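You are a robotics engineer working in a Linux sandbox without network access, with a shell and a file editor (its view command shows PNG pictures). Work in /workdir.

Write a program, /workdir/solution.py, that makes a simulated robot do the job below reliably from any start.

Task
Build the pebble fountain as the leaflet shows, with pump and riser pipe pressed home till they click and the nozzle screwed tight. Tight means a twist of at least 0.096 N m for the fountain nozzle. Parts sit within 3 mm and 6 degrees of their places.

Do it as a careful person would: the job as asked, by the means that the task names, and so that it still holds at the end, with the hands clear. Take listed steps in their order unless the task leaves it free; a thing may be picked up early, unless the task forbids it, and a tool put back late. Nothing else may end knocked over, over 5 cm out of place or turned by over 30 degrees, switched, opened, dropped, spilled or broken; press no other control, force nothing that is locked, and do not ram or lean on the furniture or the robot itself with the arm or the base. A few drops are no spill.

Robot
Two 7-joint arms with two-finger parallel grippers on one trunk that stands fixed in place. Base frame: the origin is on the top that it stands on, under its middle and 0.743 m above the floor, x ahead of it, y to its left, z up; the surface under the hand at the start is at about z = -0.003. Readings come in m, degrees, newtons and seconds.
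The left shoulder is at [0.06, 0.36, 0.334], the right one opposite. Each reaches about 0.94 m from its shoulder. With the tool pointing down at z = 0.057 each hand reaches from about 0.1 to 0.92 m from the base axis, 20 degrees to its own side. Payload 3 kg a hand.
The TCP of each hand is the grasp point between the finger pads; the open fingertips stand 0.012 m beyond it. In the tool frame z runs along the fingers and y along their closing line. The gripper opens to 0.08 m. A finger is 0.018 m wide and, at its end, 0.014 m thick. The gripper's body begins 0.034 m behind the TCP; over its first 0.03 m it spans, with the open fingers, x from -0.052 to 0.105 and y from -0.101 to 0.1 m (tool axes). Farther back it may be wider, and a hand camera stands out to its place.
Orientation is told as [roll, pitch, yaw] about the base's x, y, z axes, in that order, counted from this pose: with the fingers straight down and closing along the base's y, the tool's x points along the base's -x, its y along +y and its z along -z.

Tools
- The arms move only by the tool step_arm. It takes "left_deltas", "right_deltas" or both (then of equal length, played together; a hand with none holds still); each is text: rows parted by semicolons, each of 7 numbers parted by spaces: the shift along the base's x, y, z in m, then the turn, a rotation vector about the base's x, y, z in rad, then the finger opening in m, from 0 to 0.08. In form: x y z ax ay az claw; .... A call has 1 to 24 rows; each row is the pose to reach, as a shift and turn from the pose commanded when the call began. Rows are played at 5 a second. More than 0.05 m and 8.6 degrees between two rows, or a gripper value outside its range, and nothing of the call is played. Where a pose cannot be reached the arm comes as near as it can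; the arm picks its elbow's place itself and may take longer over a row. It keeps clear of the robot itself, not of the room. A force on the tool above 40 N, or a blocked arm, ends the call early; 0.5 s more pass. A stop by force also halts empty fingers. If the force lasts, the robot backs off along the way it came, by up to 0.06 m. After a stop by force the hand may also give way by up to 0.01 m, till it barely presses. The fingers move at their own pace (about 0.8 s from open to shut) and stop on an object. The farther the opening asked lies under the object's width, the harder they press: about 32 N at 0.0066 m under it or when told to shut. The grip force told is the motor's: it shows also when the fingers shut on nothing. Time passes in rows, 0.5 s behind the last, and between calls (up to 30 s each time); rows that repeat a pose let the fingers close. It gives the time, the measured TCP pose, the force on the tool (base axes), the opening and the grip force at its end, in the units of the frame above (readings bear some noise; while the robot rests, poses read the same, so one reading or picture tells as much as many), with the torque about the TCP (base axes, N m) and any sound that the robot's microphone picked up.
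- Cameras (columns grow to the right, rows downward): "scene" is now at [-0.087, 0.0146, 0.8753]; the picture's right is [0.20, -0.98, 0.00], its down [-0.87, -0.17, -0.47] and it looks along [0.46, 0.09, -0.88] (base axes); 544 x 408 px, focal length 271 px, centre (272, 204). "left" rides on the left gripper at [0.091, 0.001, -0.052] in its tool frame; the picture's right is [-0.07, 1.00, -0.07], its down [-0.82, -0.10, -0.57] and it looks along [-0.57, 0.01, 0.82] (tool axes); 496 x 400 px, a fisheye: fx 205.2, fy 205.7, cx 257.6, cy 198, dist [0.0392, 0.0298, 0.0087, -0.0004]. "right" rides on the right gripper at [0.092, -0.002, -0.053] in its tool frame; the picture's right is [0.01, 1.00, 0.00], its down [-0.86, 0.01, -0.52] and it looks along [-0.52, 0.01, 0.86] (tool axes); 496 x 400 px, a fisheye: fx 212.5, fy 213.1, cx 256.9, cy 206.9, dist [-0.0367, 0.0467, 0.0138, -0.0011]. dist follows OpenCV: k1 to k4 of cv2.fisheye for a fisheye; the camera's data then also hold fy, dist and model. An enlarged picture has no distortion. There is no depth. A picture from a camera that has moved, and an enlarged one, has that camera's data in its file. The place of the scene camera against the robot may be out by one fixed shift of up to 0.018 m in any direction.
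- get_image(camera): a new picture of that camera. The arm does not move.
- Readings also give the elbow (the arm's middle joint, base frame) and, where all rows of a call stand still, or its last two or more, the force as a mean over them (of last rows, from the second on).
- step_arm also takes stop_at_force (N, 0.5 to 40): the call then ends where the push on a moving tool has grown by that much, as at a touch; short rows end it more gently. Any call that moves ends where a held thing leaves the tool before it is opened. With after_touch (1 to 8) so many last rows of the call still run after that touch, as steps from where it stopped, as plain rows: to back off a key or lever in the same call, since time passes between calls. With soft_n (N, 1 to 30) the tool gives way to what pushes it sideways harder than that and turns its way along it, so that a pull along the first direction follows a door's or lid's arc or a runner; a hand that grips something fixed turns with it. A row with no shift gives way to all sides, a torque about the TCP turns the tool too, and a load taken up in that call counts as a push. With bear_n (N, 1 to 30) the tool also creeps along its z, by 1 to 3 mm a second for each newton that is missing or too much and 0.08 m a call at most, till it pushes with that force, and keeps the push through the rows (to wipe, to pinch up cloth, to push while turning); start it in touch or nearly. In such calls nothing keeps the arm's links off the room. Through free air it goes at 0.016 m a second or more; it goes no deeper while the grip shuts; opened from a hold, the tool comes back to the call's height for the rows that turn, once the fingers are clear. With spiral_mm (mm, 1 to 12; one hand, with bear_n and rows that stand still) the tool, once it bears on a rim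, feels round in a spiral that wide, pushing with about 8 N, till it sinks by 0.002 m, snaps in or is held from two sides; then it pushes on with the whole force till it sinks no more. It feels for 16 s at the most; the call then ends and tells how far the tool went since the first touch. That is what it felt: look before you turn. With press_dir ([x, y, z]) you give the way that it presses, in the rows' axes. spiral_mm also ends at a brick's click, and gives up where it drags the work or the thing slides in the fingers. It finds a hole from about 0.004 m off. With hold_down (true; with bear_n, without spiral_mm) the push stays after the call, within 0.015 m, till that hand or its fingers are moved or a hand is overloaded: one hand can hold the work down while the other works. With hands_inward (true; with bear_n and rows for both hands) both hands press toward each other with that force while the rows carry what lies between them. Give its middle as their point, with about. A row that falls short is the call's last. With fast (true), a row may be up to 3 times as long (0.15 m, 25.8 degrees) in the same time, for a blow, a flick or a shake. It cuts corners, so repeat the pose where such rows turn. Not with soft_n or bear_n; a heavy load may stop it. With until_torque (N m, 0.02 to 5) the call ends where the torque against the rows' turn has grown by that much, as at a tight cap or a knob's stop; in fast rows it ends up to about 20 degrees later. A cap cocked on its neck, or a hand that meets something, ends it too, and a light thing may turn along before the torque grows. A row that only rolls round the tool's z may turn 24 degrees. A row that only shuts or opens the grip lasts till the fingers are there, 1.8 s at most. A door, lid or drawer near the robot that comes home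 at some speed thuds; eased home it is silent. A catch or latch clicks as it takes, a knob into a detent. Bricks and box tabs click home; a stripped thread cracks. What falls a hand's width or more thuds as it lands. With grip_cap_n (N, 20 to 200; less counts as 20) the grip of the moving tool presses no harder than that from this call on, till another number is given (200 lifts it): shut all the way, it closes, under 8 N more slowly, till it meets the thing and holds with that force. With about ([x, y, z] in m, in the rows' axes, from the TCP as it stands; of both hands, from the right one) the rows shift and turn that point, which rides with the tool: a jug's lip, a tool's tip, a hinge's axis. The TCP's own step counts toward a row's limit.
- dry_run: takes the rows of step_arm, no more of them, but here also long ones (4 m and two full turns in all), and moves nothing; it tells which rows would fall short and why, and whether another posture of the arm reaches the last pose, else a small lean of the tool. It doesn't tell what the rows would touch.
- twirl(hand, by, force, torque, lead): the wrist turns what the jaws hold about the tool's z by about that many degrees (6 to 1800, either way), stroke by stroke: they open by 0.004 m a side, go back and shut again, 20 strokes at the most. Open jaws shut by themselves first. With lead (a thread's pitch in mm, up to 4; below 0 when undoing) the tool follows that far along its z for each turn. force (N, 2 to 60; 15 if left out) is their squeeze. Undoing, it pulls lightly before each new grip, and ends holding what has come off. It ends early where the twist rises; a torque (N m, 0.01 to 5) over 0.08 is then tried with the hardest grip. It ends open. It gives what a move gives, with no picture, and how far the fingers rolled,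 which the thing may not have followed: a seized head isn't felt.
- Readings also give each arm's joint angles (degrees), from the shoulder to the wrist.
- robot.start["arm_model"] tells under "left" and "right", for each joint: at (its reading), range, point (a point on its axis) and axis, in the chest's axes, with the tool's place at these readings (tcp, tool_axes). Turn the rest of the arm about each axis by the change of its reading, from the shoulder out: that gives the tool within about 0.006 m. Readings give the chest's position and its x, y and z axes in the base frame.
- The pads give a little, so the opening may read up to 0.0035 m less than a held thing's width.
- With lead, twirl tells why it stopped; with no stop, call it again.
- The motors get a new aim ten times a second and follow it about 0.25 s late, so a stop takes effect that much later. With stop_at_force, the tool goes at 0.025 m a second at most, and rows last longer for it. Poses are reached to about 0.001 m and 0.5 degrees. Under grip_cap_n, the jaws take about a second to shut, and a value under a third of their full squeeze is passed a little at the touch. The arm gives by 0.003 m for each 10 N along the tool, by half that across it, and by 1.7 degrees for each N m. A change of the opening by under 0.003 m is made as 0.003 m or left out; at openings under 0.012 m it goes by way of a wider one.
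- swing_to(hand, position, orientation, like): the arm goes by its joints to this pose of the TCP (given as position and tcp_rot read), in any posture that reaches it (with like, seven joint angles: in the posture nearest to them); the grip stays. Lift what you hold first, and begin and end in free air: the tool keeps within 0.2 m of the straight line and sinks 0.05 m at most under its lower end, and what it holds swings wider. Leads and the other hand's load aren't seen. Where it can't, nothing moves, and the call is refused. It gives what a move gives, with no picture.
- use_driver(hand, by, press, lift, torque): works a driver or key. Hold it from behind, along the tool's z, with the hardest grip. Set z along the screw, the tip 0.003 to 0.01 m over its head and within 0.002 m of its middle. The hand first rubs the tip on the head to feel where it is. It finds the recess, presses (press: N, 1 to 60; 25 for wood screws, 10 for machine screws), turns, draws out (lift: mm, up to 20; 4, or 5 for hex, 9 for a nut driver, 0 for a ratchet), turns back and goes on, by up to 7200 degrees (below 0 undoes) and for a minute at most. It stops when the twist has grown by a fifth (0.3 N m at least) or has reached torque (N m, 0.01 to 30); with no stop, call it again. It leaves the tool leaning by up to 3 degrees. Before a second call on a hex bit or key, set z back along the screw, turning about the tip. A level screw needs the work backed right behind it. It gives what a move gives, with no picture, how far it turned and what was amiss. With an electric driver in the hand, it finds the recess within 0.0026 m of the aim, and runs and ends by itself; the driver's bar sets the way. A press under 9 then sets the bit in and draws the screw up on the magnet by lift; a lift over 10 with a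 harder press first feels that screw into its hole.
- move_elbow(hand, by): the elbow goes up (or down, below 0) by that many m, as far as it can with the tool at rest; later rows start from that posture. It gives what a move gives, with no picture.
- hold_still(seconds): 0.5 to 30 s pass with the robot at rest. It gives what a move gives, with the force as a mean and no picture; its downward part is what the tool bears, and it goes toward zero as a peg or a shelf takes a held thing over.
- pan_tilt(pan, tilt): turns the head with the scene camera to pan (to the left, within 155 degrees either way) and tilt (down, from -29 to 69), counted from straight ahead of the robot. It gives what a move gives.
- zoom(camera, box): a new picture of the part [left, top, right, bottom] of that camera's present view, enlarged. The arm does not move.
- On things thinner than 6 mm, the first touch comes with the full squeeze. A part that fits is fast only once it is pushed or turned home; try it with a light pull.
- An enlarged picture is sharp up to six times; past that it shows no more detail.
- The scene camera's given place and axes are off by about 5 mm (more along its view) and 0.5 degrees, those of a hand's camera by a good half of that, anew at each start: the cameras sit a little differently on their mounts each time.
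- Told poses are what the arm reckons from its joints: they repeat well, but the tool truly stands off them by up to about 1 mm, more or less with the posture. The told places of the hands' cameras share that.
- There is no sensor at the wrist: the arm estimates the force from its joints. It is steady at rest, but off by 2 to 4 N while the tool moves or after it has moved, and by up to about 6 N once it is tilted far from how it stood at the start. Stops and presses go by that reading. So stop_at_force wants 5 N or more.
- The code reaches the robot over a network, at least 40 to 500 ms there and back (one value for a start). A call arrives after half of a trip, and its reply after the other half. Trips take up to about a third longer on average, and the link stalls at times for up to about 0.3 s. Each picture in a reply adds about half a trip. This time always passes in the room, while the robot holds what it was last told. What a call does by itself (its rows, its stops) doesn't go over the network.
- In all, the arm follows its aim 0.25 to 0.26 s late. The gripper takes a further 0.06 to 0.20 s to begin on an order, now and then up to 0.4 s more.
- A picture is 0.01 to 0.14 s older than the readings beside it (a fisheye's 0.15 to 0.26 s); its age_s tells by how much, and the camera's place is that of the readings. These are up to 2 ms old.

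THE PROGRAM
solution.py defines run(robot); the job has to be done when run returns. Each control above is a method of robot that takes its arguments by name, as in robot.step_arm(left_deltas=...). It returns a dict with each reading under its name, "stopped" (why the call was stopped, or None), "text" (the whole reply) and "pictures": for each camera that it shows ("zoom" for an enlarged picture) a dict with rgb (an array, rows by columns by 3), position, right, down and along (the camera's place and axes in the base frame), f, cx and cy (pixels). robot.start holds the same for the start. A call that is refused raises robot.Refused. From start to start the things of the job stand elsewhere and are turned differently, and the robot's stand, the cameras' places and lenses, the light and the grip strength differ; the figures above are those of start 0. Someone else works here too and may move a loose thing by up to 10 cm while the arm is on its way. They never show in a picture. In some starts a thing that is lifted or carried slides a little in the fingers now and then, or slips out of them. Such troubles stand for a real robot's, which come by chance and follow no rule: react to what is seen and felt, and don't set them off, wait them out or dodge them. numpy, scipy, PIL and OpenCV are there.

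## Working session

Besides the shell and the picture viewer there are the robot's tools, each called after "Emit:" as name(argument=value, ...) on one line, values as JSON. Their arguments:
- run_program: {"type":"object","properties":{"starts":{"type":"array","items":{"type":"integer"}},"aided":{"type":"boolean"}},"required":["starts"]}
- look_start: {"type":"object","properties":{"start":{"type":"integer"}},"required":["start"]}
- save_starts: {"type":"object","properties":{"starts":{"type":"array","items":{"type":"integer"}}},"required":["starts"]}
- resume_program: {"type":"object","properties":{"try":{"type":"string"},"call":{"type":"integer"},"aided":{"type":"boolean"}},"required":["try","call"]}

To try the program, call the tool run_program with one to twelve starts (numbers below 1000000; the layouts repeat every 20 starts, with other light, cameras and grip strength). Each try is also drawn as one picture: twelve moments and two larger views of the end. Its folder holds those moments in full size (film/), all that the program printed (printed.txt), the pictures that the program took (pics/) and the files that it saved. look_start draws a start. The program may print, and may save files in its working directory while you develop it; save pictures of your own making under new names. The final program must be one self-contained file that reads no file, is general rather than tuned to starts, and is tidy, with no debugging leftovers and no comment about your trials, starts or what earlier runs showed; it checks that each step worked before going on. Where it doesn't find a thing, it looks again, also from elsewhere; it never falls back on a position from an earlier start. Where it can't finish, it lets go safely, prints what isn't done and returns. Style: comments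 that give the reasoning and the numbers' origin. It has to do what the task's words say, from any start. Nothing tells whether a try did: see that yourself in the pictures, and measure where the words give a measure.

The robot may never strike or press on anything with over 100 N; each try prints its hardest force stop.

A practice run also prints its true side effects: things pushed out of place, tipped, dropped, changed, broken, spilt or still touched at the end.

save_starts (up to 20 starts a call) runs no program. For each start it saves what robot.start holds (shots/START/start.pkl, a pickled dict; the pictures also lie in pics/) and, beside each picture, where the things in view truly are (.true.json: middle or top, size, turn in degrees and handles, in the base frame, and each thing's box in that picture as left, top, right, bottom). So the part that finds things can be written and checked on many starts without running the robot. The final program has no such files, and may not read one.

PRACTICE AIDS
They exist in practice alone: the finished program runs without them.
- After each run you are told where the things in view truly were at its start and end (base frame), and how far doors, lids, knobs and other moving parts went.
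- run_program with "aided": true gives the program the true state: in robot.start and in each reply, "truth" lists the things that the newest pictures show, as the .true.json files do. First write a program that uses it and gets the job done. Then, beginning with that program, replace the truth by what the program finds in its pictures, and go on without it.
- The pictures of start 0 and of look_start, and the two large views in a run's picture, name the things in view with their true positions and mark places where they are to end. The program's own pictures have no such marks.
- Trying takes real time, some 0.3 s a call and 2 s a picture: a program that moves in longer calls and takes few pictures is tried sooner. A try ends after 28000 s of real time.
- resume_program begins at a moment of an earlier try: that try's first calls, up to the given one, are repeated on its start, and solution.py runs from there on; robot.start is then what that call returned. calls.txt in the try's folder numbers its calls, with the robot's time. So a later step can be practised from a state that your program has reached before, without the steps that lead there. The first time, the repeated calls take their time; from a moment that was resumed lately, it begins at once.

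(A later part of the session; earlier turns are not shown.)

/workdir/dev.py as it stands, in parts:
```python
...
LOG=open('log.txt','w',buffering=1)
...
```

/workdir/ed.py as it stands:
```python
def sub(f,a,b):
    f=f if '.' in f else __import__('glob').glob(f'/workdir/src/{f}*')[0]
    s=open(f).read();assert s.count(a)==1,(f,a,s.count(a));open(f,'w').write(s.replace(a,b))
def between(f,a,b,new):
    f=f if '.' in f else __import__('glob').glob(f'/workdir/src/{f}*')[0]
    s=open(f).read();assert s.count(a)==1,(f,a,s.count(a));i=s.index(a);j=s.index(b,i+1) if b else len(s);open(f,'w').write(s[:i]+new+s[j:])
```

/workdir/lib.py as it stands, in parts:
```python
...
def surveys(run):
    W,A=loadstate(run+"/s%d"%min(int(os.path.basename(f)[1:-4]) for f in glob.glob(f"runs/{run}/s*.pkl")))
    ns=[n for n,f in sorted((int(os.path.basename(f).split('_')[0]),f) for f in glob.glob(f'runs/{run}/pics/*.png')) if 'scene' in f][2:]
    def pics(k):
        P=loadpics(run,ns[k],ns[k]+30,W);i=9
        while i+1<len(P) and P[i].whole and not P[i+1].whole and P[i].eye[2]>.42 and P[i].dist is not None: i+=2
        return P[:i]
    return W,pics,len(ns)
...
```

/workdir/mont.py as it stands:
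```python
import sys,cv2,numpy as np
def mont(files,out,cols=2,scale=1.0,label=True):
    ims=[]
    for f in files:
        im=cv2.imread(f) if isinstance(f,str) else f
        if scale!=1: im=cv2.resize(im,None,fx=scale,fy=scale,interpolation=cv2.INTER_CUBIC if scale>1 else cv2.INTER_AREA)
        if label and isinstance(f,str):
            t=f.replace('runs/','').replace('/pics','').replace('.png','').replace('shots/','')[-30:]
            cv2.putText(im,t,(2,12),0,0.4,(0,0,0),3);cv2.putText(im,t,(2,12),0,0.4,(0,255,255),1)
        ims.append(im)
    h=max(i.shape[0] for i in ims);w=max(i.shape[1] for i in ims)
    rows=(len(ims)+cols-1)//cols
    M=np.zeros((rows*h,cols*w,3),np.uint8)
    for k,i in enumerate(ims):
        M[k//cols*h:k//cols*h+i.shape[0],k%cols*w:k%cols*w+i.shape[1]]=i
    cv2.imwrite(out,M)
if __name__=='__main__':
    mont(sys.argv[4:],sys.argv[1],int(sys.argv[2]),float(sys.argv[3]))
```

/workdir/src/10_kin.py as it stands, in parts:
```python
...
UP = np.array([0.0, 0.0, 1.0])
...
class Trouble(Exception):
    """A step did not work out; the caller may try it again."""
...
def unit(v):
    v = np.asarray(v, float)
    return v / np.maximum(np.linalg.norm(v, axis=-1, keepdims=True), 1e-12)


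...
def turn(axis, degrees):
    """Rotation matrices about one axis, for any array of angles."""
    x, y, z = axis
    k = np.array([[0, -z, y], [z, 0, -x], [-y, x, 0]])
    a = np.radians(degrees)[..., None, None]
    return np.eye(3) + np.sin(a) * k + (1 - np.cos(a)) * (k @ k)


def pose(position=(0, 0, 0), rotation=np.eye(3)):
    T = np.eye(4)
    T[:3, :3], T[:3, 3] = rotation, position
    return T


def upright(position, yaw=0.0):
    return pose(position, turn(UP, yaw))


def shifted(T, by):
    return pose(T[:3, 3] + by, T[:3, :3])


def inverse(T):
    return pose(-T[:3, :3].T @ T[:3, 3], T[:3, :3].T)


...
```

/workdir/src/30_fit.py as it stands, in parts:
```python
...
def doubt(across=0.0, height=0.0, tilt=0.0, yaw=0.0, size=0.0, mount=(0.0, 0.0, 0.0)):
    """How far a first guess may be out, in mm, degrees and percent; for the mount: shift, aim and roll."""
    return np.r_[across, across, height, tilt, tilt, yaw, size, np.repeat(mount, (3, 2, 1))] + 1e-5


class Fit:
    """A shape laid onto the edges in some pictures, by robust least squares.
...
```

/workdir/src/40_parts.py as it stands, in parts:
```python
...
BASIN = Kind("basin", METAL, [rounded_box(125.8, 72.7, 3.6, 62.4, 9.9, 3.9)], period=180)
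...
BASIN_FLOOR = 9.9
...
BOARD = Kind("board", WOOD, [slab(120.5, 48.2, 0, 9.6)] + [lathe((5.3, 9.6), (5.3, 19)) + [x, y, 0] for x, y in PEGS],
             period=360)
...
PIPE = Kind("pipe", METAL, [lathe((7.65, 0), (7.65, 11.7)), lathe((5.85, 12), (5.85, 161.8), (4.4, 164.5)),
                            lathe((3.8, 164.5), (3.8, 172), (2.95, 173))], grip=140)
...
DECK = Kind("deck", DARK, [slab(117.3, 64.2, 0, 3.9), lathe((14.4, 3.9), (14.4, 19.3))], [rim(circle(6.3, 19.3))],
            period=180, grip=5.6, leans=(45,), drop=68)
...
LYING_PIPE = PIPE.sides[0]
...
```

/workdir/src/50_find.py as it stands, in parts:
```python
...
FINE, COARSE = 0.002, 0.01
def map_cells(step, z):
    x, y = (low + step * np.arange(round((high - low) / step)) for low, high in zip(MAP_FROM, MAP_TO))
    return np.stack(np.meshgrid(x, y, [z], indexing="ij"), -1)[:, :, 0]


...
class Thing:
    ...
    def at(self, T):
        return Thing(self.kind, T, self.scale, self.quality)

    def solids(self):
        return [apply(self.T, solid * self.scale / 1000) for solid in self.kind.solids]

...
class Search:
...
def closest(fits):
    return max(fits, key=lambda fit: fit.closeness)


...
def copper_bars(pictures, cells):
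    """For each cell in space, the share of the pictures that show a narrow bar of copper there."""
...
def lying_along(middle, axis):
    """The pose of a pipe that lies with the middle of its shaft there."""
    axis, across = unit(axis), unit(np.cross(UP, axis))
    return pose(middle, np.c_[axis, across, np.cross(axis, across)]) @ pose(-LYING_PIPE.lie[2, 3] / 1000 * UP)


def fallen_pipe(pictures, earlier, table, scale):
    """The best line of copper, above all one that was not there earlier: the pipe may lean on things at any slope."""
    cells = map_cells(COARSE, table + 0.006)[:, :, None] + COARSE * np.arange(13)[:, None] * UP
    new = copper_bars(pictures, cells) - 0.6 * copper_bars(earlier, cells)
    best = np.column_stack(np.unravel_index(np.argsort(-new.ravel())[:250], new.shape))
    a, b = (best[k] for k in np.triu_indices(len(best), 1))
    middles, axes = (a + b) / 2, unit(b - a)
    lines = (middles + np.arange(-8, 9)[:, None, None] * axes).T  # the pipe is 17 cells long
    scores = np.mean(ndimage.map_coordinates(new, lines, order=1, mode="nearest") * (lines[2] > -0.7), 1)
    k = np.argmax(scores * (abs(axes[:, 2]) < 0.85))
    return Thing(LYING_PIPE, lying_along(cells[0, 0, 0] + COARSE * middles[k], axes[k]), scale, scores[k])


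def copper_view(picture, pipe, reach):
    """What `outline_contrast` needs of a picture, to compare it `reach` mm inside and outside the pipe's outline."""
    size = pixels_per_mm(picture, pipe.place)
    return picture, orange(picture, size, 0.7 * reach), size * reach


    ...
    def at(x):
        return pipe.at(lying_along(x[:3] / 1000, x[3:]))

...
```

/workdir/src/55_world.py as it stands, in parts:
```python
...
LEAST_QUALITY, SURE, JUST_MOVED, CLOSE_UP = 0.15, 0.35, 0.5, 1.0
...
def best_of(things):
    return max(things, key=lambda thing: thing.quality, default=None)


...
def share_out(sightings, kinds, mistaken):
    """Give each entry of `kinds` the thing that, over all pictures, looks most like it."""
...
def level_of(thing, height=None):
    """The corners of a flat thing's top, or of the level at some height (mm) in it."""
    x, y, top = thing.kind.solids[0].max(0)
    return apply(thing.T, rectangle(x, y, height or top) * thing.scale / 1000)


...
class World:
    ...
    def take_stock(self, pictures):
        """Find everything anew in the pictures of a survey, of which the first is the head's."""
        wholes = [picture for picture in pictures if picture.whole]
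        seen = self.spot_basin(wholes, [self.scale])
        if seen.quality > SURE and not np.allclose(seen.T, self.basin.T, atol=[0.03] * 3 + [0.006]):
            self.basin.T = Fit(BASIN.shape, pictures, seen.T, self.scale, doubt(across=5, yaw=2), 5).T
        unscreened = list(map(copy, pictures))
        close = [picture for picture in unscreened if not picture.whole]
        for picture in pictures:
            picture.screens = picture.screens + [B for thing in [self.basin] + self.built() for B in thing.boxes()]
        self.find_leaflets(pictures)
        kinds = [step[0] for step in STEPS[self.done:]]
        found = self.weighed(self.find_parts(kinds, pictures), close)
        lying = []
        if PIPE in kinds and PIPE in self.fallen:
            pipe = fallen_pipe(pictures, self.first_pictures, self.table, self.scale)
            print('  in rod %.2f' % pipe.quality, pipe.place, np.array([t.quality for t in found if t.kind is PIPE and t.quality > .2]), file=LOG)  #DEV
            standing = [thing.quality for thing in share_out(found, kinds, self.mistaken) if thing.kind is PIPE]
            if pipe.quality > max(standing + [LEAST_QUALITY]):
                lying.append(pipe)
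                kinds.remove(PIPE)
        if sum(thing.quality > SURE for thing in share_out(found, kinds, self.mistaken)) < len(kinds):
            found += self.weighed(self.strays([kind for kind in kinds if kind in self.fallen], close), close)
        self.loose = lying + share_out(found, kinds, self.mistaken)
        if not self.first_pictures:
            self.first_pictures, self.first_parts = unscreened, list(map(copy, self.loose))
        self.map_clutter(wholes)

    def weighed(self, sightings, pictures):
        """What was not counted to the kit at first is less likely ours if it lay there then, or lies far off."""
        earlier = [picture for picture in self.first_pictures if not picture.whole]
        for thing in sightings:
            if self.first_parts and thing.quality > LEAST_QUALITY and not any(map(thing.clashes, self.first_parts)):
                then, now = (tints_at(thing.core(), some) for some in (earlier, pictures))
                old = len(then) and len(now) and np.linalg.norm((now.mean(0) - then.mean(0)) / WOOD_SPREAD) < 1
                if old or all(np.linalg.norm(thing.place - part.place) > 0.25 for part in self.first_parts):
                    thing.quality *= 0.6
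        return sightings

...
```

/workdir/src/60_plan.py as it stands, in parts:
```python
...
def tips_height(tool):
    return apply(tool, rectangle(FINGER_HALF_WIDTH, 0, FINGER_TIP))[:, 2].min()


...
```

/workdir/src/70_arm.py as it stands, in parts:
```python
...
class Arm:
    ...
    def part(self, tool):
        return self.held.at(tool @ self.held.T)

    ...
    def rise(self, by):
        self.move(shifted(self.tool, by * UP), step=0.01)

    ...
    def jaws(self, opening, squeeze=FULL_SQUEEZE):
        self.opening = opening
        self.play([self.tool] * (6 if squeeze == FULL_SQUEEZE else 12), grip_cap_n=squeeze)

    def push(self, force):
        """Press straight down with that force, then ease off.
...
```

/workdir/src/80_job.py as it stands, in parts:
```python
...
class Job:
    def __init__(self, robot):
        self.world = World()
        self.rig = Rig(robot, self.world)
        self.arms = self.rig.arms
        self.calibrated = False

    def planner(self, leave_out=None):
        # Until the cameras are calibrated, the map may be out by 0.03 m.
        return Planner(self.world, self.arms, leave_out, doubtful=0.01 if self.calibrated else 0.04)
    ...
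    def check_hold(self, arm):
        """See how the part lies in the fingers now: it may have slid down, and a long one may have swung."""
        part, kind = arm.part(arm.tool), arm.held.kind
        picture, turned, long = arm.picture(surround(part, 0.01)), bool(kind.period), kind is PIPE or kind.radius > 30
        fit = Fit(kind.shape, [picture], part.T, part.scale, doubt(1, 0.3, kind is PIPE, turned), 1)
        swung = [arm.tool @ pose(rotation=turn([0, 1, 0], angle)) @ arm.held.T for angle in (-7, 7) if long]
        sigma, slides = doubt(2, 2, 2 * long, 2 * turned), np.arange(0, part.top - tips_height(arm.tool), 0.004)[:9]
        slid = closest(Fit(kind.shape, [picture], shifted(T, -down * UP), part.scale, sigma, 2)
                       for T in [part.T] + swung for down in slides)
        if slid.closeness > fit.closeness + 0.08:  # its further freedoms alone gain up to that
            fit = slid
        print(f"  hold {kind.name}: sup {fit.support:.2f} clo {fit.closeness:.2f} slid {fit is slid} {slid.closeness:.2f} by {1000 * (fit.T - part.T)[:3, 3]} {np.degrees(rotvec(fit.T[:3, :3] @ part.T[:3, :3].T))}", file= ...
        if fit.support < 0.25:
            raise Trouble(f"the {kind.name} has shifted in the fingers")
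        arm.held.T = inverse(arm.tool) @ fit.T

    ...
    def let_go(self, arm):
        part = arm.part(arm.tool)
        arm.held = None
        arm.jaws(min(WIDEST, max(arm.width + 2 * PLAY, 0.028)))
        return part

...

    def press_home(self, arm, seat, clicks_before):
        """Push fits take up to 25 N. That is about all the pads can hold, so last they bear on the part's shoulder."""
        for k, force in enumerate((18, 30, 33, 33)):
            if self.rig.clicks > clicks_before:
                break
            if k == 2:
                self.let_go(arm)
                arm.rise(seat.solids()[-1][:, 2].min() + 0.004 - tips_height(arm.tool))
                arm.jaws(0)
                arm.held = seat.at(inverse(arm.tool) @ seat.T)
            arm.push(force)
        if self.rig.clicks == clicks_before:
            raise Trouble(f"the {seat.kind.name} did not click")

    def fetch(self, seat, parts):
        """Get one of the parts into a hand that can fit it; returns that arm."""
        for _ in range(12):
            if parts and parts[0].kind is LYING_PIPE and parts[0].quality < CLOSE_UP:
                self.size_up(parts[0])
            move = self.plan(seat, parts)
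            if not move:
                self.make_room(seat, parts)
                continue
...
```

```bash
cd /workdir && cat > tmp/e.py <<'EOF'
exec(open('ed.py').read())
between('80','    def press_home(','    def fetch(','''    def press_home(self, arm, seat, clicks_before):
        """Push until it clicks, which takes up to 25 N.

        That is about all the pads can hold. So on a part that has refused before, they end by bearing on its shoulder.
        """
        for k, force in enumerate((18, 30, 33) + (33, 33) * (seat.kind in self.refused)):
            if self.rig.clicks > clicks_before:
                break
            if k == 3:
                self.let_go(arm)
                arm.rise(seat.solids()[-1][:, 2].min() + 0.004 - tips_height(arm.tool))
                arm.jaws(0)
                arm.held = seat.at(inverse(arm.tool) @ seat.T)
            arm.push(force)
        if self.rig.clicks == clicks_before:
            self.refused.add(seat.kind)
            raise Trouble(f"the {seat.kind.name} did not click")

''')
sub('80','''        self.calibrated = False

''','''        self.calibrated = False
        self.refused = set()  # the kinds that were pushed without a click

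''')
between('80','        swung = [arm.tool @ pose(','        if slid.closeness >','''        sigma, slides = doubt(2, 2, 2 * long, 2 * turned), np.arange(0, part.top - tips_height(arm.tool), 0.004)[:9]
        slid = fit
        for angle in (0, -7, 7)[:1 + 2 * long]:
            if angle == 0 or slid.support < 0.45:  # one view hardly tells a swing, so that is the last guess
                swung = arm.tool @ pose(rotation=turn([0, 1, 0], angle)) @ arm.held.T
                slid = closest([slid] + [Fit(kind.shape, [picture], shifted(swung, -down * UP), part.scale, sigma, 2)
                                         for down in slides])
''')
between('50','def fallen_pipe(','def copper_view(','''def copper_rod(pictures, earlier, table):
    """The middle, axis and quality of the best line of copper; one that was there earlier counts for less."""
    cells = map_cells(COARSE, table + 0.006)[:, :, None] + COARSE * np.arange(19)[:, None] * UP
    new = copper_bars(pictures, cells) - 0.6 * copper_bars(earlier, cells)
    best = np.column_stack(np.unravel_index(np.argsort(-new.ravel())[:250], new.shape))
    a, b = (best[k] for k in np.triu_indices(len(best), 1))
    middles, axes = (a + b) / 2, unit(b - a)
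    lines = (middles + np.arange(-8, 9)[:, None, None] * axes).T  # the pipe is 17 cells long
    scores = np.mean(ndimage.map_coordinates(new, lines, order=1, mode="nearest") * (lines[2] > -0.7), 1)
    return cells[0, 0, 0] + COARSE * middles[scores.argmax()], axes[scores.argmax()], scores.max()


''')
between('55','''        lying = []
        if PIPE in kinds''','''        if sum(thing.quality > SURE for thing in share_out''','''        apart = []
        if PIPE in kinds and PIPE in self.fallen:
            pipe = self.fallen_pipe(pictures, share_out(found, kinds, self.mistaken))
            if pipe.quality > LEAST_QUALITY:
                apart.append(pipe)
                kinds.remove(PIPE)
''')
sub('55','self.loose = lying + share_out','self.loose = apart + share_out')
sub('55','''    def weighed(self''','''    def fallen_pipe(self, pictures, parts):
        """A pipe that has fallen may lean on things at any slope, or have landed on its foot anywhere."""
        middle, axis, quality = copper_rod(pictures, self.first_pictures, self.table)
        print('  in rod %.2f' % quality, middle, axis, [(t.place, '%.2f' % t.quality) for t in parts if t.kind is PIPE], file=LOG)  #DEV
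        pipe = Thing(PIPE, upright([*middle[:2], self.table], 0), self.scale, quality)
        if abs(axis[2]) < 0.94:
            pipe.kind, pipe.T = LYING_PIPE, lying_along(middle, axis)
        else:
            for ground in filter(pipe.overlaps, [self.board, self.basin] + parts):
                if ground.kind in (BOARD, BASIN, DECK):
                    pipe.T[2, 3] = level_of(ground, BASIN_FLOOR * (ground is self.basin))[0, 2]
        return best_of([pipe] + [part for part in parts if part.kind is PIPE])

    def weighed(self''')
EOF
./py tmp/e.py; cat > tmp/v.py <<'EOF'
exec(open('lib.py').read());LOG=sys.stdout
for run,ks in (('053*123',(1,2,3)),('053*130',(1,2,3)),('053*125',(1,)),('052*123',(1,3)),('052*130',(1,)),('051*125',(2,))):
    W,pics,n=surveys(run);W.first_pictures=pics(0)
    for k in ks: p=W.fallen_pipe(pics(k),[]);print(run,p.kind.tipped,1000*p.place,W.table)
EOF
timeout 560 ./py tmp/v.py | paste - - | sed 's/  */ /g' | cut -c1-130
```

```text
 in rod 0.61 [ 0.4 -0.06 0.08] [0. 0. 1.] []	053*123 False [400. -60. -2.74] -0.0027446000451744543
 in rod 0.59 [ 0.4 -0.06 0.08] [0. 0. 1.] []	053*123 False [400. -60. -2.74] -0.0027446000451744543
 in rod 0.67 [ 0.4 -0.06 0.08] [0. 0. 1.] []	053*123 False [400. -60. -2.74] -0.0027446000451744543
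 in rod 0.69 [0.34 0.2 0.08] [ 0. 0. -1.] []	053*130 False [340. 200. 9.71] 0.00019765805024142896
 in rod 0.67 [0.34 0.2 0.08] [0. 0. 1.] []	053*130 False [340. 200. 9.71] 0.00019765805024142896
 in rod 0.64 [0.34 0.2 0.08] [0. 0. 1.] []	053*130 False [340. 200. 9.71] 0.00019765805024142896
 in rod 0.60 [0.47 0.29 0.07] [0. 0. 1.] []	053*125 False [470. 290. -0.14] -0.00941393919384149
 in rod 0.32 [0.43 0.26 0.08] [ 0. -0.18 0.98] []	052*123 False [430. 265. 6.97] -0.002608904264671668
 in rod 0.54 [0.53 0.04 0. ] [0. 1. 0.] []	052*123 True [530. 40. -2.46] -0.002608904264671668
 in rod 0.60 [0.33 0.28 0.05] [-0.09 0.83 -0.55] []	052*130 True [325.36 281.79 41.28] 0.00015928878601518628
 in rod 0.47 [0.5 0.26 0.01] [0. 0.98 0.2 ] []	051*125 True [500. 261.15 1.05] -0.009212976042000783
```

```bash
cd /workdir && cat build.sh && wc -l src/*.py dev.py && cat chk.py | head -50 && cp -r src src.bak5
```

```text
#!/bin/sh
# build.sh final | build.sh ["python lines appended, e.g. RESUME=('029_start60',120);UNTIL=3;TRIES=1"]
cd /workdir
if [ "$1" = final ]; then cat src/*.py | grep -v '#DEV' > solution.py
else (echo "import os;os.environ['OPENBLAS_NUM_THREADS']='1'"; cat src/*.py dev.py; echo "$1") > solution.py; fi
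python3 -c "compile(open('solution.py').read(),'s','exec')"
   196 src/10_kin.py
   110 src/15_body.py
   103 src/20_cam.py
   176 src/30_fit.py
   126 src/40_parts.py
   291 src/50_find.py
   325 src/55_world.py
   365 src/60_plan.py
   214 src/70_arm.py
   617 src/80_job.py
    96 dev.py
  2619 total
import sys,glob,re
for d in sorted(glob.glob('runs/%s*'%sys.argv[1])):
    L=open(d+'/log.txt').read().split('\n');s=None;out=[]
    for l in L:
        if l.startswith('== step'): s=l.split()[2]
        if l.startswith('!!'): out.append('%s:%s'%(s,l[3:60]))
    print(d[5:],' | '.join(out))
```

```bash
cd /workdir && cat dev.py
```

```text
# ======================= development harness (not in the final file)
import pickle,time,sys,os,traceback
def tilt_of(T): return np.degrees(np.arccos(np.clip(T[2, 2], -1, 1)))
np.set_printoptions(suppress=True,precision=2,linewidth=200)
cv2.setNumThreads(1)
LOG=open('log.txt','w',buffering=1)
KINDS={k.name:k for k in [s[0] for s in STEPS]+[BASIN,BOARD,LEAFLET]}
class Proxy:
    def __init__(s,r): s.r=r;s.n=0;s.start=r.start;s.Refused=r.Refused;s.truth=None
    def __getattr__(s,name):
        def call(**kw):
            s.n+=1
            try: L=getattr(s.r,name)(**kw)
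            except s.Refused as e: print(s.n,name,'REFUSED',str(e)[:40],kw.get('hand'),[a.q.tolist() for a in JOB.arms if a.hand==kw.get('hand')],np.round(kw.get('like',0),1).tolist(),file=LOG);raise
            if name not in('zoom','get_image'):
                h=kw.get('hand') or ('left' if 'left_deltas' in kw else 'right');f=sys._getframe(1);st=[]
                while f and len(st)<9: st.append(f.f_code.co_name);f=f.f_back
                x={k:v for k,v in L.items() if k in('heard','fingers rolled') or 'reach' in k or 'hardest press' in k}
                print(s.n,'%.0f'%L['clock'],'<'.join(a for a in st[2:] if a[0]!='<' and a not in("build","run","fill","play","follow","glide","swing","finish")),h[0],(np.array(L[h+'_position'])*1000).round(1),'F',L[h+'_contact_force'],'w',L[h+'_gripper_width'],L[h+'_gripper_force'],('STOP '+L['stopped'][:70]) if L['stopped'] else '',x or '',file=LOG)
            return L
        return call
KINDS.update({k.name+str(i):v for k in list(KINDS.values()) for i,v in enumerate(k.sides)})
def plain(t): return t and ([n for n,k in KINDS.items() if k is t.kind][0],t.T,t.scale,t.quality)
def unplain(d): return d and Thing(KINDS[d[0]],*d[1:])
def overlay(fit,pic,size=230):
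    k=size/pic.size.max();im=cv2.resize((255*(pic.rgb[:,:,::-1]/255.)**.65).astype(np.uint8),None,fx=k,fy=k,interpolation=cv2.INTER_AREA)
    P=model_edges(fit.shape,fit.T,fit.scale,pic)[0]
    for u in pic.project(P)[pic.shows(P)]: cv2.circle(im,tuple((((u+.5)*k-.5)*16).round().astype(int)),12,(255,0,255),-1,cv2.LINE_AA,4)
    out=np.zeros((size,size,3),np.uint8);out[:im.shape[0],:im.shape[1]]=im[::-1,::-1][:size,:size];return out
_init=Fit.__init__;NF=[0]
def _fit(s,shape,pictures,T,scale,sigma,*a,**k):
    s.dev=[p.mount for p in pictures],T,scale,sigma;_init(s,shape,pictures,T,scale,sigma,*a,**k)
def record(s,who):
    cams,T,scale,sigma=s.dev;pictures=s.pictures
    NF[0]+=1;d=JOB.world.checked;tag='%02d_%03d_%s'%(d,NF[0],who)
    print('  fit',tag,STEPS[min(d,18)][0].name,'sup %.2f/%.2f'%(s.support,s.closeness),'mv',s.moved[sigma>1e-4].round(1),'at',(1000*s.T[:3,3]).round(1),'%.1f sc %.3f'%(yaw_of(s.T),s.scale),file=LOG)
    for i,p in enumerate(pictures[-2:]):
        im=overlay(s,p);cv2.putText(im,'%d %s %.2f'%(d,who[:10],s.support),(2,12),0,.4,(0,255,255),1);cv2.imwrite('f%s_%d.jpg'%(tag,i),im)
    pickle.dump(dict(T0=T,T=s.T,scale0=scale,scale=s.scale,sigma=sigma,kit=JOB.world.scale,support=s.support,tools=[a.tool for a in JOB.arms],pics=[dict({k:v for k,v in p.__dict__.items() if k not in('rgb','tints','bare','robot')},mount=c,rgb=cv2.imencode('.jpg',p.rgb,[1,97,7,0x111111])[1]) for p,c in zip(pictures,cams)]),open('f%s.pkl'%tag,'wb'))
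Fit.__init__=_fit
_fill=Job.fill
def dump(s,name):
    W=s.world;R=s.rig.robot
    pickle.dump(dict(start={k:v for k,v in R.start.items() if k!='truth'},world={k:v for k,v in W.__dict__.items() if k in('mounts','clutter','bare','done','checked')},fallen=[k.name for k in W.fallen],one={k:plain(getattr(W,k)) for k in('basin','board')},many={k:[plain(t) for t in getattr(W,k)] for k in('loose','leaflets','mistaken')},mat=W.mat,arms=[(a.tool,a.opening,a.q,plain(a.held)) for a in s.arms]),open('%s%d.pkl'%(name,R.n),'wb'))
def fill(s,seat):
    W=s.world;dump(s,'s')
    if W.done>=UNTIL: raise KeyboardInterrupt
    print('== step',W.done,seat.kind.name,'call',s.rig.robot.n,'cpu %.0f'%time.process_time(),'loose',len(W.loose),file=LOG)
    try: _fill(s,seat)
    except Trouble: dump(s,'t');raise
Job.fill=fill
_take=Job.take
def take(s,arm,part,grip):
    _take(s,arm,part,grip)
    if s.world.done in DROPS:
        W=s.world;DROPS.remove(W.done);rng=np.random.default_rng(int(1e7*abs(part.place[0])))
        if rng.random()>PDROP: return
        if rng.random()<PFAR:
            pl=s.planner();arm.withdraw(pl);to=arm.tool[:3,3]+rng.uniform(.3,.9)*(W.basin.place-arm.tool[:3,3])
            to[2]=max(arm.tool[2,3],max(t.top for t in W.things())+.04+arm.tool[2,3]-arm.part(arm.tool).place[2])
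            st=pl.station(arm,pose(to,arm.tool[:3,:3]),0,arm.load)
            if st: arm.visit(pl,st)
        else: arm.glide(shifted(arm.tool,rng.choice([0,.02,.06])*UP))
        k=arm.held.kind.whole;arm.held=None;arm.jaws(.08);W.fallen.add(k);raise Trouble('dev drop %s at %s'%(k.name,arm.tool[:3,3]))
Job.take=take
_plan=Job.plan
def plan(s,seat,parts):
    t=time.process_time();m=_plan(s,seat,parts)
    if not m: print('  in plan none',seat.kind.name,file=LOG)
    elif m.goal is not seat or m.part.kind.tipped or m.cost>9: print('  in plan %.1f'%m.cost,'drag' if m.dragged else 'fit' if m.goal is seat else 'lay' if m.goal.kind.tipped else 'stand',m.take.arm.hand,'lean %.0f'%(180-tilt_of(m.take.tool)),m.part.place,m.goal.place,'%.0fs'%(time.process_time()-t),file=LOG)
    return m
Job.plan=plan
_run=run;_jinit=Job.__init__
def jinit(s,robot):
    global JOB
    JOB=s
    if not RESUME: return _jinit(s,robot)
    D=pickle.load(open('/workdir/runs/%s/s%d.pkl'%RESUME,'rb'));now=robot.start;robot.start=D['start'];robot.n=RESUME[1]
    _jinit(s,robot);W=s.world;W.__dict__.update(D['world']);W.mat=D['mat'];s.calibrated=True
    s.rig.do('hold_still',seconds=.5)
    for k,v in D['one'].items(): setattr(W,k,unplain(v))
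    for k,v in D['many'].items(): setattr(W,k,[unplain(x) for x in v])
    for a,d in zip(s.arms,D['arms']): a.opening=d[1]
    W.fallen={KINDS[n] for n in D['fallen']}
    def once(): del s.survey
    s.survey=once
Job.__init__=jinit
def run(robot):
    t=time.time()
    try: _run(Proxy(robot))
    except KeyboardInterrupt: pass
    except Exception: print(traceback.format_exc()[-700:])
    print('steps',JOB.world.done,'calls',JOB.rig.robot.n,'real %.0f cpu %.0f'%(time.time()-t,time.process_time()),'MB',__import__('resource').getrusage(0).ru_maxrss//1024)
PDROP=1;PFAR=.5;RESUME=None;UNTIL=99;DROPS=[]
```

```bash
cd /workdir && ./build.sh "STEPS[1:3]=[];DROPS=[1];UNTIL=2;PFAR=1" && sed -n 1,330p src/80_job.py
```

```text
# ---------------------------------------------------------------- the job

TRIES = 8  # for each step
# A picture that shows nothing of what is sought can make the numerics fail; that, too, calls for a new look.
SETBACKS = (Trouble, ValueError, IndexError, ArithmeticError, cv2.error)
TIGHT = (0.125, 0.125, 0.125, 0.125, 0.11, 0.1)  # N m, call by call; 0.096 is asked, and the pads slip at about 0.19
# Where to try next (mm in the tool's level axes) when a part meets the rim of its seat. The camera
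# looks along x, so that is where it judges worst.
PECKS = ((0, 0), (0, 0), (1.2, 0), (-1.2, 0), (0, 1.2), (0, -1.2), (2.4, 0), (-2.4, 0))


def surround(thing, margin):
    """Points round a thing, for an enlarged picture of it."""
    return (skin(thing.boxes(), 0.03)[:, None] + rectangle(margin, margin, 0)).reshape(-1, 3)


def easiest(stations, purpose):
    station = min(filter(None, stations), key=lambda station: station.strain, default=None)
    if not station:
        raise Trouble(f"there is no way to {purpose}")
    return station


def nearest_turn(seat, yaw):
    """The seat's pose, turned as near to `yaw` as the part's symmetry allows."""
    period = seat.kind.period
    return upright(seat.place, yaw + (wrap(yaw_of(seat.T) - yaw, period) if period else 0))


class Job:
    def __init__(self, robot):
        self.world = World()
        self.rig = Rig(robot, self.world)
        self.arms = self.rig.arms
        self.calibrated = False
        self.refused = set()  # the kinds that were pushed without a click

    def planner(self, leave_out=None):
        # Until the cameras are calibrated, the map may be out by 0.03 m.
        return Planner(self.world, self.arms, leave_out, doubtful=0.01 if self.calibrated else 0.04)

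    # ---- getting to know the table

    def park_arms(self):
        if self.world.basin:
            planner = self.planner()
            for arm in self.arms:
                arm.park(planner)
            return
        # Before anything is known, they go straight up and back, over all that a table holds.
        for arm in self.arms:
            x, y, z = arm.tool[:3, 3]
            arm.glide(pose([min(x, 0.5), y, max(z, 0.42)], arm.tool[:3, :3]), step=0.04)
        for arm in self.arms:
            arm.swing(arm.q, PARKED)

    def scene_pictures(self, spots=()):
        """The head's view of the table, then enlarged pictures of some spots on it."""
        self.park_arms()
        self.rig.do("pan_tilt", pan=0, tilt=66)
        whole = self.rig.picture("scene")
        tiles = [self.rig.picture("scene", whole.frame(rectangle(0.26, 0.24, 0) + [x, y, 0])) for x, y in spots]
        return self.world.mark_ground("scene", [whole] + tiles, anew=True)

    def look_at(self, arm, planner, point, distance, lean, yaws=YAWS[::2]):
        """Point a hand's camera at something from about that far; tells whether it could."""
        back = pose(-apply(SIGHT @ arm.lens.bracket, distance * UP))
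        stations = [planner.station(arm, pose(point, tool_axes(yaw, lean)) @ back, 0) for yaw in yaws]
        for station in sorted(filter(None, stations), key=lambda station: station.strain + 30 * station.rise)[:3]:
            try:
                arm.visit(planner, station)
                return True
            except Trouble:
                continue
        return False

    def arms_over(self, planner, point, distance):
        """Bring each hand's camera in turn straight above a point, the nearer one first."""
        for arm in sorted(self.arms, key=lambda arm: np.linalg.norm(arm.tool[:3, 3] - point)):
            if self.look_at(arm, planner, point, distance, 35):
                yield arm

    def sight_fingertips(self, arm):
        """The fingertips tell how the camera is shifted on its mount, and how it is rolled."""
        pictures = [arm.picture(apply(arm.tool, slab(0.014, 0.012, -0.008, 0.018, y=y))) for y in (-0.043, 0.043)]
        found, steps = [], np.linspace(-0.009, 0.009, 7)
        for shift in sorted(product(steps, steps, steps[1::2]), key=np.linalg.norm):
            for picture in pictures:
                picture.screens = []
                picture.remount(pose(shift))
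            fit = Fit(fingertips(arm.width), pictures, arm.tool, 1, doubt(mount=(3, 0, 0.4)), 2)
            found.append((fit.closeness, pictures[0].mount))
            if fit.closeness > 0.68:  # laid on the wrong edges, it reaches about 0.45
                break
        self.world.mounts[arm.hand] = max(found, key=first)[1]

    def calibrate(self, arm):
        """Views of the basin from all round give the camera's true aim, the table's height and the kit's size."""
        world, planner, fits = self.world, self.planner(), []
        if not self.look_at(arm, planner, world.basin.place, 0.3, 35):
            raise Trouble(f"the {arm.hand} hand cannot look at the basin")
        self.sight_fingertips(arm)
        basin = world.spot_basin(world.mark_ground(arm.hand, [arm.picture()]), BASIN_SCALES)
        for view in range(4):
            yaws = 120 * view + np.arange(-30, 31, 15)
            if view == 0 or any(self.look_at(arm, planner, basin.place, *how, yaws) for how in ((0.22, 0), (0.27, 15))):
                pictures = [arm.picture(surround(basin, 0.015)), arm.picture(basin.place + circle(0.07, 0.015))]
                rough = Fit(BASIN.shape, pictures[:1], basin.T, basin.scale, doubt(10, 10, yaw=3), 8)
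                fits.append(Fit(BASIN.shape + BAYS, pictures, rough.T, basin.scale, doubt(5, 5, 2, 2), 2))
                record(fits[-1], 'calibrate')  #DEV
        return world.reconcile(arm.hand, fits)

    def measure_basin(self):
        world, overview = self.world, self.scene_pictures()
        world.basin = world.spot_basin(overview, BASIN_SCALES)
        world.map_clutter(overview)
        a, b = (self.calibrate(arm) for arm in self.arms)
        if not np.allclose(a.T, b.T, atol=[0.02] * 3 + [0.006]):
            raise Trouble("the two hands do not find the basin in the same place")
        world.basin = Thing(BASIN, upright((a.T + b.T)[:3, 3] / 2, yaw_of(a.T + b.T)), (a.scale + b.scale) / 2)

    def survey(self):
        """Look over the whole table, with the head and with each hand from two places that vary."""
        world = self.world
        if not self.calibrated:
            self.measure_basin()
        pictures = self.scene_pictures(product((0.17, 0.62), (-0.6, -0.2, 0.2, 0.6)))
        if not self.calibrated:
            world.line_up_scene(pictures)
            self.calibrated = True
        planner = self.planner()
        for spot in [(0.45, -0.2), (0.3, -0.58), (0.45, 0.2), (0.3, 0.58)] + 2 * world.hemmed_in:
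            arm = self.arms[int(spot[1] < 0)]
            below = np.r_[spot[:2] + self.rig.random.uniform(-0.05, 0.05, 2), 0]
            if self.look_at(arm, planner, below, 0.5, 35):
                views = [arm.picture(), arm.picture(below + circle(0.25, 0))]
                pictures += world.mark_ground(arm.hand, views, anew=True)
        world.take_stock(pictures)

    def check_neighbours(self, arm):
        """Bare mat where a thing near the hand should be means that the map is out of date."""
        picture = self.world.mark_ground(arm.hand, [arm.picture()])[0]
        for thing in self.world.loose + [self.world.basin]:
            if thing.quality > SURE and np.linalg.norm(thing.place - arm.tool[:3, 3]) < 0.3:
                if np.mean(picture.marked(thing.core(), picture.bare) & picture.shows(thing.core())) > 0.6:
                    raise Trouble(f"the {thing.kind.name} is no longer where it was")

    # ---- taking a part

    def plan(self, seat, parts):
        """The best next move toward filling a seat with one of these parts."""
        planners, moves = [self.planner(leave_out=part) for part in parts], []
        for way in (Planner.fitting, Planner.staging, Planner.dragging):
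            if not any(move.cost < 2 * EASY for move in moves):
                moves += filter(None, (way(planner, part, seat) for planner, part in zip(planners, parts)))
        return min(moves, key=lambda move: move.cost + 10 * (move.part.quality < SURE), default=None)

    def make_room(self, seat, parts):
        """No move serves. First look again, from more sides; then put a part that lies in the way aside."""
        world = self.world
        places, world.hemmed_in = world.hemmed_in, []
        for place in places:
            for other in sorted(world.loose, key=lambda thing: np.linalg.norm(thing.place - place))[1:4]:
                its_seat = world.seated(next(step for step in STEPS[world.done:] if step[0] is other.kind.whole))
                if self.plan(its_seat, [other]):
                    self.lay_down(self.fetch(its_seat, [other]))
                    return
        world.mistaken, world.hemmed_in = [], [part.place for part in parts[:1]]
        world.fallen.add(seat.kind)
        raise Trouble(f"no {seat.kind.name} " + ("can be reached" if parts else "is to be seen"))

    def size_up(self, pipe):
        """How a fallen pipe lies takes two views to tell, one from either side of it."""
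        planner, across = self.planner(), pipe.T[:3, 1]
        for arm in self.arms_over(planner, pipe.place + 0.04 * across, 0.28):
            arm.jaws(WIDEST)
            pictures = [arm.picture(surround(pipe, 0.03))]
            beside = (planner.station(arm, shifted(arm.tool, by * across), 0) for by in (-0.09, 0.09))
            arm.visit(planner, easiest(beside, "look at the pipe"))
            pictures.append(arm.picture(surround(pipe, 0.03)))
            seen = traced(pipe, pictures)
            record(Fit(pipe.kind.shape, pictures, seen.T, seen.scale, doubt()), 'sizeup')  #DEV
            if seen.quality > 0.5:  # the pipe gives 0.65 or more
                pipe.T, pipe.quality = seen.T, CLOSE_UP
                return
        raise Trouble("the pipe is not where it seemed to be")

    def examine(self, arm, part):
        """Settle from close by that the part is what it seemed, and just how it lies."""
        world, whole, fits = self.world, part.kind.whole, {}
        picture = arm.picture(surround(part, 0.015), [world.basin] + world.built())
        if part.kind is LYING_PIPE:  # this one view can only tell that it is still there
            print('  in still %.2f' % outline_contrast(part, *copper_view(picture, part, 3)), file=LOG); record(Fit(part.kind.shape, [picture], part.T, part.scale, doubt()), 'still')  #DEV
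            if outline_contrast(part, *copper_view(picture, part, 3)) < 0.2:
                raise Trouble("the pipe is no longer where it was")
            return
        for kind in world.sorts([whole]) + LOOK_ALIKES.get(whole, []):
            turned = bool(kind.period)
            guesses = [match_near(kind.shape, part, picture, 12, turned * (8 if kind is part.kind else 90))]
            guesses += [guesses[0] @ upright([0, 0, 0], 90)] * (kind in FILTER.sides)  # its face is nearly square
            fits[best_fit(kind, [picture], guesses, part.scale, doubt(3, 0.5, yaw=3 * turned), 2)] = kind
        fit = closest(fits)
        if len(fits) > 2: print('  in kinds', np.round([f.closeness for f in fits], 2), file=LOG)  #DEV
        record(fit, 'examine%d' % ([fits[fit].whole] + fits[fit].whole.sides).index(fits[fit]))  #DEV
        if fit.support < 0.4 or fits[fit].whole is not whole:
            world.mistaken.append(part)
            raise Trouble(f"the {whole.name} is not where it seemed to be")
        part.kind, part.T, part.quality = fits[fit], pose([*fit.T[:2, 3], part.place[2]], fit.T[:3, :3]), CLOSE_UP

    def take(self, arm, part, grip):
        """Come down on a part, shut the fingers, see how it lies between them, and lift it."""
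        kind = part.kind
        arm.opening = opening_for(part, grip)
        arm.move(shifted(grip, arm.above(grip) * UP))
        arm.move(shifted(grip, (part.top - tips_height(grip) + 0.012) * UP))
        # A fallen part may lie propped up, so that the fingers land early. That will do if they are beside it.
        early = not arm.glide(grip, 0.003, stop_at_force=TOUCH) and arm.above(grip) > 0.003
        if early:
            if kind.whole not in self.world.fallen or tips_height(arm.tool) > part.top - 0.005:
                arm.failures.append(grip)
                raise Trouble(f"the fingers met something beside the {kind.name}")
            arm.rise(0.003)
        arm.jaws(0, LEAST_SQUEEZE if kind.whole in SOFT else FULL_SQUEEZE)
        narrowest = np.ptp(kind.solids[kind in (PIPE, DECK)][:, :2], axis=0).min() * part.scale / 1000
        if not 0.9 * narrowest - 0.003 < arm.width < width_across(part, grip) + 0.002:
            arm.jaws(opening_for(part, grip))
            self.world.mistaken.append(part)
            raise Trouble(f"the fingers did not close on the {kind.name}")
        picture = arm.picture(surround(part, 0.006))
        if kind is LYING_PIPE:  # the jaws have centred the part
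            middle, axis = (arm.tool @ np.diag([1, 0, 1, 1]) @ inverse(arm.tool) @ part.boxes()[0])[:3, [3, 0]].T
            guesses, sigma = [lying_along(middle, axis)], doubt(1.5, 0.8, yaw=1)
        else:
            guesses = [part.T, match_near(kind.shape, part, picture, 3)]
            guesses += [shifted(part.T, arm.above(grip) * UP)] * bool(early)
            sigma = doubt(2, 0.8 + early, (kind is PIPE) + 2 * early, 2 * bool(kind.period), size=0.4)
        fit = closest(Fit(kind.shape, [picture], T, part.scale, sigma, 2) for T in guesses)
        record(fit, 'take')  #DEV
        arm.held = Thing(kind, inverse(arm.tool) @ fit.T, fit.scale)
        self.world.loose.remove(part)
        self.lift_off(arm)

    def lift_off(self, arm):
        """Lift the held part. If it reaches under an arm's stand, draw it out first, and lift it past that."""
        points = skin(arm.part(arm.tool).boxes()[:1], 0.008)
        if berth(points) > 0:
            arm.rise(0.04)
            return
        up = np.clip(STAND_OVERHANG - 0.004 - points[:, 2].max(), 0.002, 0.025)
        heights = self.planner().heights
        ways = [by for radius in (0.01, 0.02, 0.03, 0.045, 0.06) for by in circle(radius, 0, 16)]
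        out = min(ways, key=lambda by: np.mean(look_up(heights, FINE, points + by) > points[:, 2] + up)
                  + 0.1 * np.linalg.norm(by) - 10 * min(0, berth(points + by)))
        arm.rise(up)
        arm.glide(shifted(arm.tool, out), 0.005, stop_at_force=TOUCH)
        arm.glide(shifted(arm.tool, 0.14 * UP), 0.015)

    def drag(self, arm, part, tool, by):
        """Rest the shut fingers on a part and slide it along; they grip it better than the mat does."""
        arm.jaws(0)
        self.feel_down(arm, tool, 0.006, -0.004)
        arm.glide(shifted(arm.tool, -BEARING * UP))
        arm.glide(shifted(arm.tool, by - BEARING * UP), 0.004, stop_at_force=2.5 * TOUCH)
        arm.rise(0.04)
        arm.failures.append(tool)  # should the part have stayed behind, the next try goes another way
        part.T, part.quality = shifted(part.T, by), JUST_MOVED

    def check_hold(self, arm):
        """See how the part lies in the fingers now: it may have slid down, and a long one may have swung."""
        part, kind = arm.part(arm.tool), arm.held.kind
        picture, turned, long = arm.picture(surround(part, 0.01)), bool(kind.period), kind is PIPE or kind.radius > 30
        fit = Fit(kind.shape, [picture], part.T, part.scale, doubt(1, 0.3, kind is PIPE, turned), 1)
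        sigma, slides = doubt(2, 2, 2 * long, 2 * turned), np.arange(0, part.top - tips_height(arm.tool), 0.004)[:9]
        slid = fit
        for angle in (0, -7, 7)[:1 + 2 * long]:
            if angle == 0 or slid.support < 0.45:  # one view hardly tells a swing, so that is the last guess
                swung = arm.tool @ pose(rotation=turn([0, 1, 0], angle)) @ arm.held.T
                slid = closest([slid] + [Fit(kind.shape, [picture], shifted(swung, -down * UP), part.scale, sigma, 2)
                                         for down in slides])
        if slid.closeness > fit.closeness + 0.08:  # its further freedoms alone gain up to that
            fit = slid
        print(f"  hold {kind.name}: sup {fit.support:.2f} clo {fit.closeness:.2f} slid {fit is slid} {slid.closeness:.2f} by {1000 * (fit.T - part.T)[:3, 3]} {np.degrees(rotvec(fit.T[:3, :3] @ part.T[:3, :3].T))}", file=LOG); record(fit, 'hold')  #DEV
        if fit.support < 0.25:
            raise Trouble(f"the {kind.name} has shifted in the fingers")
        arm.held.T = inverse(arm.tool) @ fit.T

    def feel_down(self, arm, home, depth, end):
        """Go down to `end` above a pose, most slowly from `depth` on; returns how far above it the hand got.

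        The joints stick a little, so it goes in legs, each of which takes out the last one's error."""
        arm.move(shifted(home, arm.above(home) * UP))
        for height, step in ((depth + 0.01, 0.005), (depth + 0.003, 0.004), (max(end, depth - 0.014), CREEP),
                             (end + 0.004, 0.004), (end, CREEP)):
            if height < arm.above(home) - 0.0007:
                if not arm.glide(shifted(home, height * UP), step, stop_at_force=TOUCH):
                    break
        return arm.above(home)

    def let_go(self, arm):
        part = arm.part(arm.tool)
        arm.held = None
        arm.jaws(min(WIDEST, max(arm.width + 2 * PLAY, 0.028)))
        return part

    def lay_down(self, arm, wanted=()):
        """Set the held part on the table: in one of the wanted poses, or else wherever there is room."""
        planner, opening, load = self.planner(), arm.width + 2 * PLAY, arm.load

        def stations(goals):
            found = (planner.delivery(arm, T @ inverse(arm.held.T), opening, load, MOST_FALL + 0.004) for T in goals)
            return list(islice(filter(None, found), 12))

        anywhere = (laid.T for laid in planner.laid_out(arm.held, YAWS[::2]))
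        station = easiest(stations(wanted) or stations(anywhere), f"put the {arm.held.kind.name} down")
        arm.visit(planner, station)
        arm.move(shifted(station.tool, 0.045 * UP))
        self.feel_down(arm, station.tool, 0.006, -0.002)
        part = self.let_go(arm)
        self.world.loose.append(Thing(part.kind, upright([*part.place[:2], self.world.table], yaw_of(part.T)),
                                      self.world.scale, JUST_MOVED))
        arm.rise(0.05)

    # ---- fitting it

    def landmark(self, seat):
        """The thing that a part goes onto, its edges that show where, and the mouth of the seat."""
        world = self.world
        under = [thing for thing in world.built() if np.linalg.norm((thing.place - seat.place)[:2]) < 0.01]
```

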